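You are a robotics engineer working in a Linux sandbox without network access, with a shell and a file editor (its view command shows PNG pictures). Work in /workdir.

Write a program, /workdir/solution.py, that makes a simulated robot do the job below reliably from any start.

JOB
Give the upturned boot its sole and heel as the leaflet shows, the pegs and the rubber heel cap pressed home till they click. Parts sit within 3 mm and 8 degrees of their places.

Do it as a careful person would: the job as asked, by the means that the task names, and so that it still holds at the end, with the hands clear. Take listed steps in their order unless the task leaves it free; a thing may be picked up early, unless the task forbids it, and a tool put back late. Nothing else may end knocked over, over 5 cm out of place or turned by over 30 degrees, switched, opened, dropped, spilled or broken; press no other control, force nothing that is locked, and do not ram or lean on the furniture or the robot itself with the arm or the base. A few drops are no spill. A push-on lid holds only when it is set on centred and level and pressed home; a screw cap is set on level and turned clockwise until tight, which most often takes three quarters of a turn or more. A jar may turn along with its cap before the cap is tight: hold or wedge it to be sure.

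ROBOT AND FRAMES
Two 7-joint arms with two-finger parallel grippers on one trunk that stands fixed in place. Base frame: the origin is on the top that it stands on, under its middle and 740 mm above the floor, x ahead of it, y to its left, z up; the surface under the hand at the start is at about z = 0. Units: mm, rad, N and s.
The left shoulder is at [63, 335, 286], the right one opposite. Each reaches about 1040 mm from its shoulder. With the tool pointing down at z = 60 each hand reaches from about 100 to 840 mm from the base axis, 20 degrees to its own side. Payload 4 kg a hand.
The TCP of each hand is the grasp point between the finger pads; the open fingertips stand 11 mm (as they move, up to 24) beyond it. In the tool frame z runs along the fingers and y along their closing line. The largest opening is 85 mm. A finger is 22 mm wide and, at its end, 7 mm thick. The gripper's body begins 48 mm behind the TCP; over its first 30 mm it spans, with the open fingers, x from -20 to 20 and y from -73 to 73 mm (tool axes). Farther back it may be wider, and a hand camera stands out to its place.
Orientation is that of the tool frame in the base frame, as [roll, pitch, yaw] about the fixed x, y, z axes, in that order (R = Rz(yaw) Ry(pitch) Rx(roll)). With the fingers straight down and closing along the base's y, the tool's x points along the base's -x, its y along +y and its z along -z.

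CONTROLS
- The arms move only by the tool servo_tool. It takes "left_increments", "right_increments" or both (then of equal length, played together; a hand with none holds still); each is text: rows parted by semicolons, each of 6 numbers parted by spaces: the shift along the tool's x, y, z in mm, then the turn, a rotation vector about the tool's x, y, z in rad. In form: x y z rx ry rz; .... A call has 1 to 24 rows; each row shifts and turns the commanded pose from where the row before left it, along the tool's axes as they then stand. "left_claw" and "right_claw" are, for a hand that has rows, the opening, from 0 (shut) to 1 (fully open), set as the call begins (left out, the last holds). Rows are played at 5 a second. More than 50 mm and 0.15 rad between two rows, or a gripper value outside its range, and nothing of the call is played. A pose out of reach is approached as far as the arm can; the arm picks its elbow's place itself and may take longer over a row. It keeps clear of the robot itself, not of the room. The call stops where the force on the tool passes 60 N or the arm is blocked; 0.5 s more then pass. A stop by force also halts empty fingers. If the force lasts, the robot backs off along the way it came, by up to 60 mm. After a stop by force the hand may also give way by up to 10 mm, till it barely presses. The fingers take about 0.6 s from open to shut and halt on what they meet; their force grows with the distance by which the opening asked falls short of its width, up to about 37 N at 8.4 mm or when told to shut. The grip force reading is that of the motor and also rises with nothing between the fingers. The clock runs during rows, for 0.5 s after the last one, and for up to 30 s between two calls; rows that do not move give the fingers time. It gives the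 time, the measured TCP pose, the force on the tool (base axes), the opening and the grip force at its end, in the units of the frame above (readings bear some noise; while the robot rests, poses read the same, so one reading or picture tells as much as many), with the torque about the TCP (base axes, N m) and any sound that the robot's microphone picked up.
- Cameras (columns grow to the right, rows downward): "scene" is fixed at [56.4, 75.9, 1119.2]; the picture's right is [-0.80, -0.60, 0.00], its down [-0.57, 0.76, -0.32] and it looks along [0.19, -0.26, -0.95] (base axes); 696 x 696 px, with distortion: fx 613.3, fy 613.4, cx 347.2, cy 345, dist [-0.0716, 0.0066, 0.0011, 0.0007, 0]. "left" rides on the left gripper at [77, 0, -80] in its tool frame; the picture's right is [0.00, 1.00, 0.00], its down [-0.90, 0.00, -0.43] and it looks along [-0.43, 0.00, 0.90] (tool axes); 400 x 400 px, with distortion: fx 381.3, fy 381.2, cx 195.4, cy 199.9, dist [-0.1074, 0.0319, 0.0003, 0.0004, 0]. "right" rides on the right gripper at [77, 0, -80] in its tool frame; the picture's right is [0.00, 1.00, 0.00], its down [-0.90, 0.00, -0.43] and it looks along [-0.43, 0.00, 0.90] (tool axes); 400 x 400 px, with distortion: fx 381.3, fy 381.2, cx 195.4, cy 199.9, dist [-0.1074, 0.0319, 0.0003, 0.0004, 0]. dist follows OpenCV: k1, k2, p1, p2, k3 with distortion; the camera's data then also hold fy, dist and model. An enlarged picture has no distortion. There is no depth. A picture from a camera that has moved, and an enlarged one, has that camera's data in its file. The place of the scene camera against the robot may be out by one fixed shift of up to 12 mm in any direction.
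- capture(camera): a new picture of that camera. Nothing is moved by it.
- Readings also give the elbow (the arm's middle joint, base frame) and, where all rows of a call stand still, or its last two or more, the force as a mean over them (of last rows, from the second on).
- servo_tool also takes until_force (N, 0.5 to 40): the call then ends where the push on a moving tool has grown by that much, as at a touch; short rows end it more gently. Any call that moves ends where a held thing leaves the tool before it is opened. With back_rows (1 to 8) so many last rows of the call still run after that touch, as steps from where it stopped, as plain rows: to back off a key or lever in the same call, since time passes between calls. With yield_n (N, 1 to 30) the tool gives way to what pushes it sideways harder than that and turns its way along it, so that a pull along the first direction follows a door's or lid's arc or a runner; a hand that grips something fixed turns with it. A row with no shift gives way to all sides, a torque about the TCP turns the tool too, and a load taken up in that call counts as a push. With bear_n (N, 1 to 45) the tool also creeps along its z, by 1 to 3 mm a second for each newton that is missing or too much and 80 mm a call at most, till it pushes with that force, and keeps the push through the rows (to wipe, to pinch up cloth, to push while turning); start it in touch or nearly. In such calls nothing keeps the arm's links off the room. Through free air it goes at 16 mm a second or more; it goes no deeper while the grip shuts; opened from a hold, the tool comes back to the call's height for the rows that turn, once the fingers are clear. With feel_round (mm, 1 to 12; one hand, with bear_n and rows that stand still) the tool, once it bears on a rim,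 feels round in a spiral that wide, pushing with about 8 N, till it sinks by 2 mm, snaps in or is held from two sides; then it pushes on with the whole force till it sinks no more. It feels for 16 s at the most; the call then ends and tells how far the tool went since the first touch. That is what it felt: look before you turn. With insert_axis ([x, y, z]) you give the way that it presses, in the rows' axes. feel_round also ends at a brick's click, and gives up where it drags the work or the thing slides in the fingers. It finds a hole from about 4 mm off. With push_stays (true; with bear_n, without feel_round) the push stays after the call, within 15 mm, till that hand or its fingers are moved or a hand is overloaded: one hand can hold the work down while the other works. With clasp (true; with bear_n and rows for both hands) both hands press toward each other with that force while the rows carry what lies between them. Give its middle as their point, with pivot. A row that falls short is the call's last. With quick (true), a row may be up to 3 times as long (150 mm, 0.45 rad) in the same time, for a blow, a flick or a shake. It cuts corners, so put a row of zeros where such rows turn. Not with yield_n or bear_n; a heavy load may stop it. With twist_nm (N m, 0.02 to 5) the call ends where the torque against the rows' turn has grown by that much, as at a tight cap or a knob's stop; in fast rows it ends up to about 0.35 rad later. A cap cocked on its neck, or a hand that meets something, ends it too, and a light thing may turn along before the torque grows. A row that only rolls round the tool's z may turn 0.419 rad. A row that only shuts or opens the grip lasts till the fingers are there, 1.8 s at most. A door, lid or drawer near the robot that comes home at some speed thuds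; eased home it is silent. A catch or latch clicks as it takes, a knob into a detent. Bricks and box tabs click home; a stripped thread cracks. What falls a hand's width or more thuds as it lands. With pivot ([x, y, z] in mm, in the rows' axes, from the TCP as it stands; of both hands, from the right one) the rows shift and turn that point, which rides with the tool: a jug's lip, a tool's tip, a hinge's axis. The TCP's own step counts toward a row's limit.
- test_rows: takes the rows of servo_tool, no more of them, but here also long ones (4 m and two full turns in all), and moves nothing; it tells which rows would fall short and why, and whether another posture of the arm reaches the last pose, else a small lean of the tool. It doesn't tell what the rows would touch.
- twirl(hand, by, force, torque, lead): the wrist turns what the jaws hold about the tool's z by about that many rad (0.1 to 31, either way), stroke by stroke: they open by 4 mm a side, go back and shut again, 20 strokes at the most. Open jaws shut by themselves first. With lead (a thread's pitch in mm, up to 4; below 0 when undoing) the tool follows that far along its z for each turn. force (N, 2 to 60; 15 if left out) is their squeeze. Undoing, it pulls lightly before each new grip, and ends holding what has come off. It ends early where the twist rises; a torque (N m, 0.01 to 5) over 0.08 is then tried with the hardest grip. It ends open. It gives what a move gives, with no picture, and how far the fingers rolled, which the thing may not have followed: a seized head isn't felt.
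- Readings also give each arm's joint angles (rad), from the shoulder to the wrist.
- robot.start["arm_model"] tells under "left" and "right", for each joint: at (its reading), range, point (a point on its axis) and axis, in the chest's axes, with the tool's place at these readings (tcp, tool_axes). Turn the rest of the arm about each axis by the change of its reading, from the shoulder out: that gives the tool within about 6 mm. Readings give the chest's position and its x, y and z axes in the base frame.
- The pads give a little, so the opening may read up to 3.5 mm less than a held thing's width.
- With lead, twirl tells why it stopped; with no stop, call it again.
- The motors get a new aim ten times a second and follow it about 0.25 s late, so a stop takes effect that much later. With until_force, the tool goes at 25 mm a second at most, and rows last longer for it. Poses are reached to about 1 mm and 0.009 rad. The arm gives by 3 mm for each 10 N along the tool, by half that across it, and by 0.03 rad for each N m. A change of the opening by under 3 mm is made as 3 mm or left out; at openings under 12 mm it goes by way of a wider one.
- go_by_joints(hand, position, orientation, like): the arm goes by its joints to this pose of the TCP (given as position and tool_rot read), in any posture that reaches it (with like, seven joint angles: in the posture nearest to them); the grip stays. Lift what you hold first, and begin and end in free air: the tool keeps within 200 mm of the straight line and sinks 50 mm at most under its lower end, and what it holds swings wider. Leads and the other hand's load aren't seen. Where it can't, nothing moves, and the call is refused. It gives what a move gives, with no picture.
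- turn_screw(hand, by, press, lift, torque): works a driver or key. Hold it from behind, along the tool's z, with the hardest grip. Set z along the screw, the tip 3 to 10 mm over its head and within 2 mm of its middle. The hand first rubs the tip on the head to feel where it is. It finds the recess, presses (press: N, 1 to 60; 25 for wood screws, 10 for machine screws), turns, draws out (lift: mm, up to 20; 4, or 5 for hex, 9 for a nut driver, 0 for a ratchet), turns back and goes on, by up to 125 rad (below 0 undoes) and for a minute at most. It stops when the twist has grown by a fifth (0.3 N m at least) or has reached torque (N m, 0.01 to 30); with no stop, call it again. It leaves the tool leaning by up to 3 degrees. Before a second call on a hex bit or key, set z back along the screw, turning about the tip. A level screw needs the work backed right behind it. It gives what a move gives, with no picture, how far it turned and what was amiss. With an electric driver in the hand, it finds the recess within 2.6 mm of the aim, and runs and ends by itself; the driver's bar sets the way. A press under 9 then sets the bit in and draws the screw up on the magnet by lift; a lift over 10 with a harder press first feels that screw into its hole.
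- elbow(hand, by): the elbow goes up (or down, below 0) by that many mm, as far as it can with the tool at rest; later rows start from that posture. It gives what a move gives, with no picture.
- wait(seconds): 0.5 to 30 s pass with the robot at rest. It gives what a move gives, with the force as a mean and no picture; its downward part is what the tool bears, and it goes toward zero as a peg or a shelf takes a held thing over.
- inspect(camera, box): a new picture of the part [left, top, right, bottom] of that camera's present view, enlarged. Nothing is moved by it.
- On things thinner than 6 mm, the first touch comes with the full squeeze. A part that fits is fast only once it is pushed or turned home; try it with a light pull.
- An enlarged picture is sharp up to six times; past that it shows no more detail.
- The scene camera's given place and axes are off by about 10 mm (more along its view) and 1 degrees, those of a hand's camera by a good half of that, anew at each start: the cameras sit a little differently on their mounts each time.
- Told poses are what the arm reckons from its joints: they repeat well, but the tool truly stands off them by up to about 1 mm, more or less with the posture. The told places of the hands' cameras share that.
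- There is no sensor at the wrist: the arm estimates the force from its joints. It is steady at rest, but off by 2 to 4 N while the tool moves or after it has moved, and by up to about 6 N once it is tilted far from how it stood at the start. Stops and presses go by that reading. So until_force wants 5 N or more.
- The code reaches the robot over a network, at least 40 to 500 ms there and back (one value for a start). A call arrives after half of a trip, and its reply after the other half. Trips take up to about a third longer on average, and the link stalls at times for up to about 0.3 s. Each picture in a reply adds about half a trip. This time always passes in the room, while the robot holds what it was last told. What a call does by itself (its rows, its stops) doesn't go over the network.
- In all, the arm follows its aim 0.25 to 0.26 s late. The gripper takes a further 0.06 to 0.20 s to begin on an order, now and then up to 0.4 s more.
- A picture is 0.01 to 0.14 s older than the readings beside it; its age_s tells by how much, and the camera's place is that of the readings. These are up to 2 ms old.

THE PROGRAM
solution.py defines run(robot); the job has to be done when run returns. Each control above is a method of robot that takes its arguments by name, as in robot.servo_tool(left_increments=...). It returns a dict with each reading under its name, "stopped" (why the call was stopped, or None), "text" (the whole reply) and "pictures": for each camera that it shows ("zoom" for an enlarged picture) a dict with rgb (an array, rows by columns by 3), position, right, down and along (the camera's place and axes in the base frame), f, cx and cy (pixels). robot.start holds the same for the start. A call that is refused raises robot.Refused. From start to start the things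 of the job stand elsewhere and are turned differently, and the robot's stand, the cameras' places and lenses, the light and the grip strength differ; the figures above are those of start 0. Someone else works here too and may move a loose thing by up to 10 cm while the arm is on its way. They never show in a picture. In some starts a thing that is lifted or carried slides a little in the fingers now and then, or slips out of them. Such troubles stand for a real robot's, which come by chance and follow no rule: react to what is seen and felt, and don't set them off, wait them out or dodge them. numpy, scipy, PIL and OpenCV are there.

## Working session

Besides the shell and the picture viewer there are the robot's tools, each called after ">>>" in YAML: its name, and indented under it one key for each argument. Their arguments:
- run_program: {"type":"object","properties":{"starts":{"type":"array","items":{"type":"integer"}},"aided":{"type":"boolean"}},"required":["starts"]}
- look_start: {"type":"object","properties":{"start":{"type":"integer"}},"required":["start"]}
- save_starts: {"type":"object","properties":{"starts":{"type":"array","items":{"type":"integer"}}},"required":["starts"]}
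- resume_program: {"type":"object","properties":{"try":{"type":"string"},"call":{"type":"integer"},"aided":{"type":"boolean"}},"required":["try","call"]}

Start 0 reads:
t: 0.0
left_position: [543.2, -10.1, 345.8]
left_tool_rot: [-3.141, 0.0, -3.141]
left_ft_force: [0.0, 0.0, 0.0]
left_moment: [0.0, 0.0, 0.0]
left_width: 85.1
left_grip_force: 0.0
left_joint angles: [0.546, 0.744, -0.204, 0.651, 0.14, 1.756, 2.471]
left_elbow: [305.1, 187.1, 596.8]
right_position: [361.9, -512.2, 368.0]
right_tool_rot: [-3.141, 0.0, -3.142]
right_ft_force: [0.0, 0.0, 0.0]
right_moment: [0.0, 0.0, 0.0]
right_width: 85.1
right_grip_force: 0.0
right_joint angles: [-0.009, 0.093, 0.604, 1.58, -0.052, 1.487, -2.527]
right_elbow: [102.2, -337.1, 704.0]
chest position: [0.1, 0.1, 285.9]
chest axes: [[1.0, -0.0002, 0.0], [0.0002, 1.0, 0.0], [0.0, 0.0, 1.0]]
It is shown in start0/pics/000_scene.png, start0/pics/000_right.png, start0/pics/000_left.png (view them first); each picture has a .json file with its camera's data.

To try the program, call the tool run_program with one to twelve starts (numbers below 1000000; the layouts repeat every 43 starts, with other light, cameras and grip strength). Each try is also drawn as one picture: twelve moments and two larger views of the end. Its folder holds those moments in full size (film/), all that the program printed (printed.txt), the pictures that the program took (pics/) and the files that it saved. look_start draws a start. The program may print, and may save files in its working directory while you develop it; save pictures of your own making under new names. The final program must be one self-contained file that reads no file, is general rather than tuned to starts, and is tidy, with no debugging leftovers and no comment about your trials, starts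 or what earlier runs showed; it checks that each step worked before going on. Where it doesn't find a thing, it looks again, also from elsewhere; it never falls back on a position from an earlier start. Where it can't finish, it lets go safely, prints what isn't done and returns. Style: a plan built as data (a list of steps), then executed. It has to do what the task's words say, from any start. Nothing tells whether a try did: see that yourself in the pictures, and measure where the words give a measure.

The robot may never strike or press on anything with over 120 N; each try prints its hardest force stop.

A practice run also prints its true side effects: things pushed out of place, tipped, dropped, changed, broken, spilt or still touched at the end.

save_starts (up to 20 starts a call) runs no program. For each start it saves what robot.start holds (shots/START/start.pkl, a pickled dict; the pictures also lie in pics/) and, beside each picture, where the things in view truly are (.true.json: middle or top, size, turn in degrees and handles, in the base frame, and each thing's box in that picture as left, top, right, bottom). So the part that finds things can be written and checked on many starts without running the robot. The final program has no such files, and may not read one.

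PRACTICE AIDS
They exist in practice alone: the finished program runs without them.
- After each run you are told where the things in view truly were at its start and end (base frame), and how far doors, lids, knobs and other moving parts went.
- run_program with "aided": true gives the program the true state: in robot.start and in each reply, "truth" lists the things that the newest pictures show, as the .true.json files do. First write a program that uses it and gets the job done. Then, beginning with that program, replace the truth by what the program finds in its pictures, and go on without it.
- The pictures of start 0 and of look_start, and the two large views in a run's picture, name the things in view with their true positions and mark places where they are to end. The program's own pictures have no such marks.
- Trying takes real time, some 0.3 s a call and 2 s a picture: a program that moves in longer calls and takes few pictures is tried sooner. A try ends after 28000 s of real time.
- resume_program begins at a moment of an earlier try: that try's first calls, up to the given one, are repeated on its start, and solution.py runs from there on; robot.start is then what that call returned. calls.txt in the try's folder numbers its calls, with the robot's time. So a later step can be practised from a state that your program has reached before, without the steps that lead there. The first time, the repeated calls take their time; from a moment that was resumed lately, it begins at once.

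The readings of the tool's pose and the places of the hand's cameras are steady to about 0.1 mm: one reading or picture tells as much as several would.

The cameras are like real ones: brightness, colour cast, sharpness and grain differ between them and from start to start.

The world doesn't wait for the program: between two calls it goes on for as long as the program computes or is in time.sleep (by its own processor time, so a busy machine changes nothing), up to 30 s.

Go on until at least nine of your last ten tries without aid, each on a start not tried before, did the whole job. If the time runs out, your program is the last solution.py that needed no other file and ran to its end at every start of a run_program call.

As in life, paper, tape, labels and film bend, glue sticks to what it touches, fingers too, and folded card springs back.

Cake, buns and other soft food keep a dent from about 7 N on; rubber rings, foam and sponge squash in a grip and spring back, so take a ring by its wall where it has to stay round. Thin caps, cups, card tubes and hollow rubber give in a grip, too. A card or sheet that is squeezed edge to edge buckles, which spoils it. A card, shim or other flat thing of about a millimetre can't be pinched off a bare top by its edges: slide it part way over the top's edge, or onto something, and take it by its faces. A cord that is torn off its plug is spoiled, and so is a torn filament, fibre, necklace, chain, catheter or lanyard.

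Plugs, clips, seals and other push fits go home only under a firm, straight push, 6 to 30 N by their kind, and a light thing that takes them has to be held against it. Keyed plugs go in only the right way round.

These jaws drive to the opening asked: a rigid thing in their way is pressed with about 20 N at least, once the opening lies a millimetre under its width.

```bash
cd /workdir; ls -laR . | head -50; for f in start0/pics/*.json; do echo $f; cat $f; echo; done; nproc; python3 -V
```

```text
.:
total 16
drwxr-xr-x  4 agent agent 4096 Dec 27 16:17 .
drwxr-xr-x 22 root  root  4096 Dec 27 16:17 ..
drwxr-xr-x  2 agent agent 4096 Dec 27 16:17 pics
drwxr-xr-x  3 agent agent 4096 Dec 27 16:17 start0

./pics:
total 8
drwxr-xr-x 2 agent agent 4096 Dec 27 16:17 .
drwxr-xr-x 4 agent agent 4096 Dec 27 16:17 ..

./start0:
total 12
drwxr-xr-x 3 agent agent 4096 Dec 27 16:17 .
drwxr-xr-x 4 agent agent 4096 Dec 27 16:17 ..
drwxr-xr-x 2 agent agent 4096 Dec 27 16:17 pics

./start0/pics:
total 1052
drwxr-xr-x 2 agent agent   4096 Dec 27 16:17 .
drwxr-xr-x 3 agent agent   4096 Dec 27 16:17 ..
-rw-r--r-- 1 agent agent    272 Jan  1  1970 000_left.json
-rw-r--r-- 1 agent agent 198401 Jan  1  1970 000_left.png
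-rw-r--r-- 1 agent agent    273 Jan  1  1970 000_right.json
-rw-r--r-- 1 agent agent 207199 Jan  1  1970 000_right.png
-rw-r--r-- 1 agent agent    273 Jan  1  1970 000_scene.json
-rw-r--r-- 1 agent agent 646310 Jan  1  1970 000_scene.png
start0/pics/000_left.json
{"position": [466.6, -10.4, 425.5], "right": [0.0011, 1.0, -0.0015], "down": [0.9024, -0.0003, 0.4309], "along": [0.4309, -0.0019, -0.9024], "f": 381.3, "cx": 195.4, "cy": 199.9, "fy": 381.2, "dist": [-0.1074, 0.0319, 0.0003, 0.0004, 0], "model": "radial", "age_s": 0.037}
start0/pics/000_right.json
{"position": [285.1, -512.3, 447.9], "right": [0.0011, 1.0, -0.0005], "down": [0.9024, -0.0007, 0.4309], "along": [0.4309, -0.0009, -0.9024], "f": 381.3, "cx": 195.4, "cy": 199.9, "fy": 381.2, "dist": [-0.1074, 0.0319, 0.0003, 0.0004, 0], "model": "radial", "age_s": 0.016}
start0/pics/000_scene.json
{"position": [56.4, 75.9, 1119.2], "right": [-0.7997, -0.6004, 0.0], "down": [-0.5681, 0.7567, -0.3237], "along": [0.1943, -0.2588, -0.9462], "f": 613.3, "cx": 347.2, "cy": 345.0, "fy": 613.4, "dist": [-0.0716, 0.0066, 0.0011, 0.0007, 0], "model": "radial", "age_s": 0.015}
2
Python 3.13.15
```

View /workdir/start0/pics/000_scene.png

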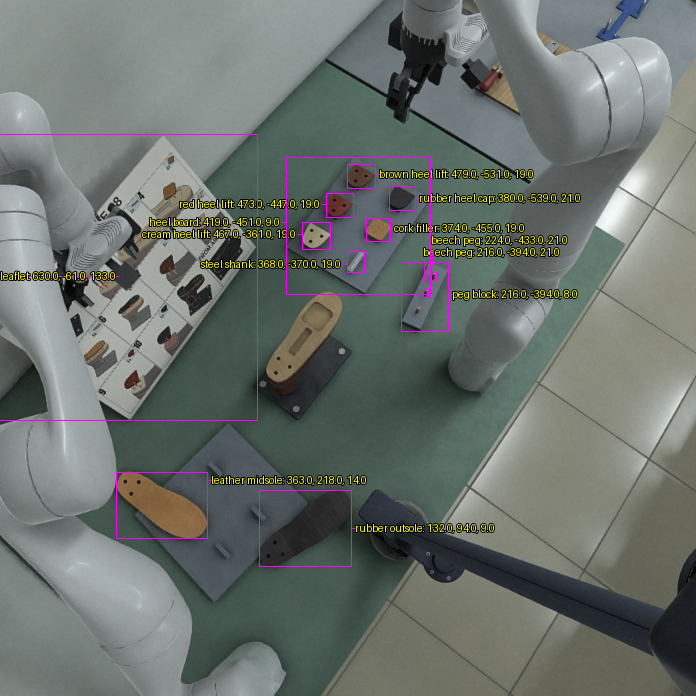

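View /workdir/start0/pics/000_right.png

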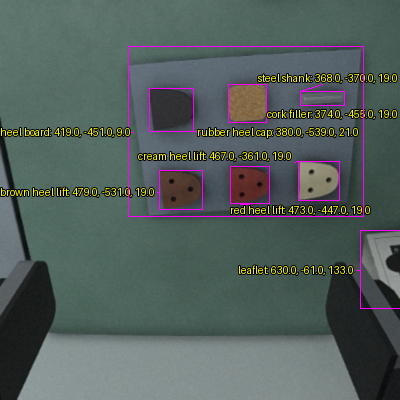

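View /workdir/start0/pics/000_left.png

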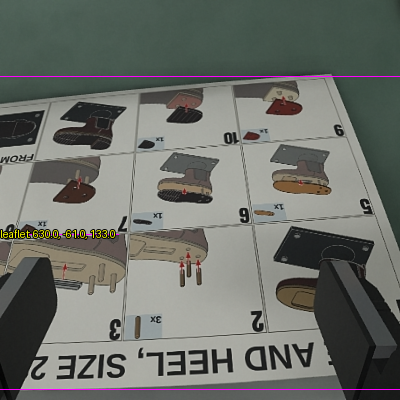

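>>> save_starts:
  starts: [0,1,2,3,4,5,6,7,8,9,10,11,12,13,14,15,16,17,18,19]

```text
shots/0: start.pkl, pics/000_scene.true.json, pics/000_right.true.json, pics/000_left.true.json
shots/1: start.pkl, pics/000_scene.true.json, pics/000_right.true.json, pics/000_left.true.json
shots/2: start.pkl, pics/000_scene.true.json, pics/000_right.true.json, pics/000_left.true.json
shots/3: start.pkl, pics/000_scene.true.json, pics/000_right.true.json, pics/000_left.true.json
shots/4: start.pkl, pics/000_scene.true.json, pics/000_right.true.json, pics/000_left.true.json
shots/5: start.pkl, pics/000_scene.true.json, pics/000_right.true.json, pics/000_left.true.json
shots/6: start.pkl, pics/000_scene.true.json, pics/000_right.true.json, pics/000_left.true.json
shots/7: start.pkl, pics/000_scene.true.json, pics/000_right.true.json, pics/000_left.true.json
shots/8: start.pkl, pics/000_scene.true.json, pics/000_right.true.json, pics/000_left.true.json
shots/9: start.pkl, pics/000_scene.true.json, pics/000_right.true.json, pics/000_left.true.json
shots/10: start.pkl, pics/000_scene.true.json, pics/000_right.true.json, pics/000_left.true.json
shots/11: start.pkl, pics/000_scene.true.json, pics/000_right.true.json, pics/000_left.true.json
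shots/12: start.pkl, pics/000_scene.true.json, pics/000_right.true.json, pics/000_left.true.json
shots/13: start.pkl, pics/000_scene.true.json, pics/000_right.true.json, pics/000_left.true.json
shots/14: start.pkl, pics/000_scene.true.json, pics/000_right.true.json, pics/000_left.true.json
shots/15: start.pkl, pics/000_scene.true.json, pics/000_right.true.json, pics/000_left.true.json
shots/16: start.pkl, pics/000_scene.true.json, pics/000_right.true.json, pics/000_left.true.json
shots/17: start.pkl, pics/000_scene.true.json, pics/000_right.true.json, pics/000_left.true.json
shots/18: start.pkl, pics/000_scene.true.json, pics/000_right.true.json, pics/000_left.true.json
shots/19: start.pkl, pics/000_scene.true.json, pics/000_right.true.json, pics/000_left.true.json
```

>>> look_start:
  start: 1

```text
t: 0.0
left_position: [544.1, -4.3, 345.6]
left_tool_rot: [-3.14, 0.0, -3.138]
left_ft_force: [0.0, 0.0, 0.0]
left_moment: [0.0, 0.0, 0.0]
left_width: 85.2
left_grip_force: 0.0
left_joint angles: [0.564, 0.728, -0.115, 0.675, 0.077, 1.742, 2.503]
left_elbow: [299.1, 184.9, 601.0]
right_position: [368.6, -275.1, 339.6]
right_tool_rot: [-3.141, 0.0, 3.14]
right_ft_force: [0.0, 0.0, 0.0]
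right_moment: [0.0, 0.0, 0.0]
right_width: 85.2
right_grip_force: 0.1
right_joint angles: [2.105, -0.63, 1.194, 1.77, 0.581, 1.623, 2.185]
right_elbow: [191.9, -535.1, 629.1]
chest position: [0.1, -0.0, 285.9]
chest axes: [[1.0, -0.0002, 0.0], [0.0002, 1.0, 0.0], [0.0, 0.0, 1.0]]
pictures: runs/002_start1/pics/000_scene.png, runs/002_start1/pics/000_right.png, runs/002_start1/pics/000_left.png
```

```bash
cd /workdir; ls shots/0 shots/0/pics; for f in shots/0/pics/*.true.json; do echo $f; cat $f; echo; done; python3 -c "
import pickle
d=pickle.load(open('shots/0/start.pkl','rb'))
for k,v in d.items():
    if k=='pictures':
        for c,p in v.items(): print(c,{a:(b if a!='rgb' else b.shape) for a,b in p.items()})
    else: print(k,repr(v))
"
```

```text
shots/0:
pics
start.pkl

shots/0/pics:
000_left.json
000_left.png
000_left.true.json
000_right.json
000_right.png
000_right.true.json
000_scene.json
000_scene.png
000_scene.true.json
shots/0/pics/000_left.true.json
{"time_s": 0.0, "things": [{"name": "leather midsole", "centre": [363.0, 218.0, 14.0], "size": [186.0, 65.0, 14.0], "yaw": -173.0, "tilt": 2, "foot_top_z": [5.0, 23.0]}, {"name": "rubber outsole", "centre": [132.0, 94.0, 9.0], "size": [186.0, 65.0, 14.0], "yaw": -108.0, "tilt": 11, "foot_top_z": [-9.0, 28.0]}, {"name": "brown heel lift", "centre": [479.0, -531.0, 19.0], "size": [49.0, 51.0, 4.0], "yaw": -86.0, "tilt": 0, "foot_top_z": [17.0, 22.0]}, {"name": "cream heel lift", "centre": [467.0, -361.0, 19.0], "size": [48.0, 50.0, 4.0], "yaw": -86.0, "tilt": 0, "foot_top_z": [17.0, 22.0]}, {"name": "red heel lift", "centre": [473.0, -447.0, 19.0], "size": [48.0, 48.0, 4.0], "yaw": -86.0, "tilt": 0, "foot_top_z": [17.0, 22.0]}, {"name": "steel shank", "centre": [368.0, -370.0, 19.0], "size": [50.0, 12.0, 4.0],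 "yaw": -86.0, "tilt": 0, "foot_top_z": [17.0, 21.0]}, {"name": "cork filler", "centre": [374.0, -455.0, 19.0], "size": [42.0, 40.0, 4.0], "yaw": -86.0, "tilt": 0, "foot_top_z": [17.0, 21.0]}, {"name": "beech peg", "centre": [216.0, -394.0, 21.0], "size": [6.0, 6.0, 34.0], "yaw": -78.0, "tilt": 0, "foot_top_z": [4.0, 39.0]}, {"name": "beech peg", "centre": [224.0, -433.0, 21.0], "size": [6.0, 6.0, 34.0], "yaw": -78.0, "tilt": 0, "foot_top_z": [4.0, 39.0]}, {"name": "rubber heel cap", "centre": [380.0, -539.0, 21.0], "size": [47.0, 47.0, 7.0], "yaw": -86.0, "tilt": 0, "foot_top_z": [17.0, 24.0]}, {"name": "leaflet", "centre": [630.0, -61.0, 133.0], "size": [420.0, 193.0, 265.0], "yaw": -85.0, "tilt": 0, "foot_top_z": [0.0, 265.0], "box": [-14, 76, 405, 389]}, {"name": "heel board", "centre": [419.0, -451.0, 9.0], "size": [260.0, 190.0, 17.0], "yaw": -86.0, "tilt": 0, "foot_top_z": [0.0, 17.0]}, {"name": "peg block", "centre": [216.0, -394.0, 8.0], "size": [140.0, 40.0, 16.0], "yaw": -78.0, "tilt": 0, "foot_top_z": [0.0, 16.0]}]}
shots/0/pics/000_right.true.json
{"time_s": 0.0, "things": [{"name": "leather midsole", "centre": [363.0, 218.0, 14.0], "size": [186.0, 65.0, 14.0], "yaw": -173.0, "tilt": 2, "foot_top_z": [5.0, 23.0]}, {"name": "rubber outsole", "centre": [132.0, 94.0, 9.0], "size": [186.0, 65.0, 14.0], "yaw": -108.0, "tilt": 11, "foot_top_z": [-9.0, 28.0]}, {"name": "brown heel lift", "centre": [479.0, -531.0, 19.0], "size": [49.0, 51.0, 4.0], "yaw": -86.0, "tilt": 0, "foot_top_z": [17.0, 22.0], "box": [159, 170, 202, 209]}, {"name": "cream heel lift", "centre": [467.0, -361.0, 19.0], "size": [48.0, 50.0, 4.0], "yaw": -86.0, "tilt": 0, "foot_top_z": [17.0, 22.0], "box": [298, 161, 339, 200]}, {"name": "red heel lift", "centre": [473.0, -447.0, 19.0], "size": [48.0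, 48.0, 4.0], "yaw": -86.0, "tilt": 0, "foot_top_z": [17.0, 22.0], "box": [230, 166, 269, 203]}, {"name": "steel shank", "centre": [368.0, -370.0, 19.0], "size": [50.0, 12.0, 4.0], "yaw": -86.0, "tilt": 0, "foot_top_z": [17.0, 21.0], "box": [300, 91, 344, 105]}, {"name": "cork filler", "centre": [374.0, -455.0, 19.0], "size": [42.0, 40.0, 4.0], "yaw": -86.0, "tilt": 0, "foot_top_z": [17.0, 21.0], "box": [228, 84, 266, 122]}, {"name": "beech peg", "centre": [216.0, -394.0, 21.0], "size": [6.0, 6.0, 34.0], "yaw": -78.0, "tilt": 0, "foot_top_z": [4.0, 39.0]}, {"name": "beech peg", "centre": [224.0, -433.0, 21.0], "size": [6.0, 6.0, 34.0], "yaw": -78.0, "tilt": 0, "foot_top_z": [4.0, 39.0]}, {"name": "rubber heel cap", "centre": [380.0, -539.0, 21.0], "size": [47.0, 47.0, 7.0], "yaw": -86.0, "tilt": 0, "foot_top_z": [17.0, 24.0], "box": [149, 88, 193, 131]}, {"name": "leaflet", "centre": [630.0, -61.0, 133.0], "size": [420.0, 193.0, 265.0], "yaw": -85.0, "tilt": 0, "foot_top_z": [0.0, 265.0], "box": [360, 230, 407, 308]}, {"name": "heel board", "centre": [419.0, -451.0, 9.0], "size": [260.0, 190.0, 17.0], "yaw": -86.0, "tilt": 0, "foot_top_z": [0.0, 17.0], "box": [128, 46, 363, 216]}, {"name": "peg block", "centre": [216.0, -394.0, 8.0], "size": [140.0, 40.0, 16.0], "yaw": -78.0, "tilt": 0, "foot_top_z": [0.0, 16.0]}]}
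shots/0/pics/000_scene.true.json
{"time_s": 0.0, "things": [{"name": "leather midsole", "centre": [363.0, 218.0, 14.0], "size": [186.0, 65.0, 14.0], "yaw": -173.0, "tilt": 2, "foot_top_z": [5.0, 23.0], "box": [116, 472, 207, 538]}, {"name": "rubber outsole", "centre": [132.0, 94.0, 9.0], "size": [186.0, 65.0, 14.0], "yaw": -108.0, "tilt": 11, "foot_top_z": [-9.0, 28.0], "box": [259, 490, 351, 566]}, {"name": "brown heel lift", "centre": [479.0, -531.0, 19.0], "size": [49.0, 51.0, 4.0], "yaw": -86.0, "tilt": 0, "foot_top_z": [17.0, 22.0], "box": [347, 164, 375, 188]}, {"name": "cream heel lift", "centre": [467.0, -361.0, 19.0], "size": [48.0, 50.0, 4.0], "yaw": -86.0, "tilt": 0, "foot_top_z": [17.0, 22.0], "box": [302, 222, 330, 249]}, {"name": "red heel lift", "centre": [473.0, -447.0, 19.0], "size": [48.0, 48.0, 4.0], "yaw": -86.0, "tilt": 0, "foot_top_z": [17.0, 22.0], "box": [326, 193, 353, 217]}, {"name": "steel shank", "centre": [368.0, -370.0, 19.0], "size": [50.0, 12.0, 4.0], "yaw": -86.0, "tilt": 0, "foot_top_z": [17.0, 21.0], "box": [347, 251, 364, 272]}, {"name": "cork filler", "centre": [374.0, -455.0, 19.0], "size": [42.0, 40.0, 4.0], "yaw": -86.0, "tilt": 0, "foot_top_z": [17.0, 21.0], "box": [366, 218, 390, 241]}, {"name": "beech peg", "centre": [216.0, -394.0, 21.0], "size": [6.0, 6.0, 34.0], "yaw": -78.0, "tilt": 0, "foot_top_z": [4.0, 39.0], "box": [423, 289, 428, 297]}, {"name": "beech peg", "centre": [224.0, -433.0, 21.0], "size": [6.0, 6.0, 34.0], "yaw": -78.0, "tilt": 0, "foot_top_z": [4.0, 39.0], "box": [431, 272, 436, 280]}, {"name": "rubber heel cap", "centre": [380.0, -539.0, 21.0], "size": [47.0, 47.0, 7.0], "yaw": -86.0, "tilt": 0, "foot_top_z": [17.0, 24.0], "box": [389, 186, 415, 210]}, {"name": "leaflet", "centre": [630.0, -61.0, 133.0], "size":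 [420.0, 193.0, 265.0], "yaw": -85.0, "tilt": 0, "foot_top_z": [0.0, 265.0], "box": [-3, 134, 257, 420]}, {"name": "heel board", "centre": [419.0, -451.0, 9.0], "size": [260.0, 190.0, 17.0], "yaw": -86.0, "tilt": 0, "foot_top_z": [0.0, 17.0], "box": [286, 157, 430, 294]}, {"name": "peg block", "centre": [216.0, -394.0, 8.0], "size": [140.0, 40.0, 16.0], "yaw": -78.0, "tilt": 0, "foot_top_z": [0.0, 16.0], "box": [401, 262, 448, 331]}]}
stopped None
text 't: 0.0\nleft_position: [543.2, -10.1, 345.8]\nleft_tool_rot: [-3.141, 0.0, -3.141]\nleft_ft_force: [0.0, 0.0, 0.0]\nleft_moment: [0.0, 0.0, 0.0]\nleft_width: 85.1\nleft_grip_force: 0.0\nleft_joint angles: [0.546, 0.744, -0.204, 0.651, 0.14, 1.756, 2.471]\nleft_elbow: [305.1, 187.1, 596.8]\nright_position: [361.9, -512.2, 368.0]\nright_tool_rot: [-3.141, 0.0, -3.142]\nright_ft_force: [0.0, 0.0, 0.0]\nright_moment: [0.0, 0.0, 0.0]\nright_width: 85.1\nright_grip_force: 0.0\nright_joint angles: [-0.009, 0.093, 0.604, 1.58, -0.052, 1.487, -2.527]\nright_elbow: [102.2, -337.1, 704.0]\nchest position: [0.1, 0.1, 285.9]\nchest axes: [[1.0, -0.0002, 0.0], [0.0002, 1.0, 0.0], [0.0, 0.0, 1.0]]'
t 0.0
left_position [543.2, -10.1, 345.8]
left_tool_rot [-3.141, 0.0, -3.141]
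left_ft_force [0.0, 0.0, 0.0]
left_moment [0.0, 0.0, 0.0]
left_width 85.1
left_grip_force 0.0
left_joint angles [0.546, 0.744, -0.204, 0.651, 0.14, 1.756, 2.471]
left_elbow [305.1, 187.1, 596.8]
right_position [361.9, -512.2, 368.0]
right_tool_rot [-3.141, 0.0, -3.142]
right_ft_force [0.0, 0.0, 0.0]
right_moment [0.0, 0.0, 0.0]
right_width 85.1
right_grip_force 0.0
right_joint angles [-0.009, 0.093, 0.604, 1.58, -0.052, 1.487, -2.527]
right_elbow [102.2, -337.1, 704.0]
chest position [0.1, 0.1, 285.9]
chest axes [[1.0, -0.0002, 0.0], [0.0002, 1.0, 0.0], [0.0, 0.0, 1.0]]
scene {'position': array([  56.4,   75.9, 1119.2]), 'right': array([-0.7997, -0.6004,  0.    ]), 'down': array([-0.5681,  0.7567, -0.3237]), 'along': array([ 0.1943, -0.2588, -0.9462]), 'f': 613.3, 'cx': 347.2, 'cy': 345.0, 'fy': 613.4, 'dist': array([-0.0716,  0.0066,  0.0011,  0.0007,  0.    ]), 'model': 'radial', 'age_s': 0.015, 'rgb': (696, 696, 3)}
right {'position': array([ 285.1, -512.3,  447.9]), 'right': array([ 1.1e-03,  1.0e+00, -5.0e-04]), 'down': array([ 9.024e-01, -7.000e-04,  4.309e-01]), 'along': array([ 4.309e-01, -9.000e-04, -9.024e-01]), 'f': 381.3, 'cx': 195.4, 'cy': 199.9, 'fy': 381.2, 'dist': array([-0.1074,  0.0319,  0.0003,  0.0004,  0.    ]), 'model': 'radial', 'age_s': 0.016, 'rgb': (400, 400, 3)}
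left {'position': array([466.6, -10.4, 425.5]), 'right': array([ 0.0011,  1.    , -0.0015]), 'down': array([ 9.024e-01, -3.000e-04,  4.309e-01]), 'along': array([ 0.4309, -0.0019, -0.9024]), 'f': 381.3, 'cx': 195.4, 'cy': 199.9, 'fy': 381.2, 'dist': array([-0.1074,  0.0319,  0.0003,  0.0004,  0.    ]), 'model': 'radial', 'age_s': 0.037, 'rgb': (400, 400, 3)}
arm_model {'left': {'at': [0.54594, 0.74316, -0.20351, 0.65136, 0.13945, 1.75545, 2.47121], 'range': [[-3.05433, 3.05433], [-2.19911, 2.19911], [-3.05433, 3.05433], [0.03491, 2.53073], [-3.05433, 3.05433], [-2.04204, 2.04204], [-3.05433, 3.05433]], 'point': [[60.0, 330.0, -128.3], [62.8, 334.6, 0.0], [187.8, 266.1, 154.9], [305.4, 187.4, 310.7], [461.8, 55.2, 349.9], [543.2, -9.7, 369.4], [543.2, -9.9, 202.0]], 'axis': [[0.0, 0.0, -1.0], [0.5192, 0.8547, 0.0], [0.5783, -0.3513, 0.7363], [0.6357, 0.7597, -0.1368], [0.7699, -0.6111, 0.1839], [0.6217, 0.7833, -0.0002], [0.0001, -0.0004, -1.0]], 'slides': [False, False, False, False, False, False, False], 'tcp': [543.2, -9.9, 59.9], 'tool_axes': [[-1.0, 0.0005, -0.0001], [0.0005, 1.0, -0.0004], [0.0001, -0.0004, -1.0]]}, 'right': {'at': [-0.00873, 0.09215, 0.60423, 1.5797, -0.05323, 1.48632, -2.52654], 'range': [[-3.05433, 3.05433], [-2.19911, 2.19911], [-3.05433, 3.05433], [0.03491, 2.53073], [-3.05433, 3.05433], [-2.04204, 2.04204], [-3.05433, 3.05433]], 'point': [[60.0, -330.0, -128.3], [60.0, -335.4, 0.0], [79.2, -341.9, 209.5], [102.3, -336.9, 418.7], [275.5, -451.6, 400.7], [361.8, -512.4, 391.8], [361.9, -512.1, 224.3]], 'axis': [[0.0, 0.0, 1.0], [0.0087, 1.0, 0.0], [-0.092, 0.0008, -0.9958], [0.5729, 0.8179, -0.0523], [-0.8136, 0.5753, 0.0845], [0.5774, 0.8165, 0.0007], [-0.0003, -0.0007, 1.0]], 'slides': [False, False, False, False, False, False, False], 'tcp':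 [361.9, -512.0, 82.3], 'tool_axes': [[-1.0, 0.0005, -0.0003], [0.0005, 1.0, 0.0007], [0.0003, 0.0007, -1.0]]}}
```

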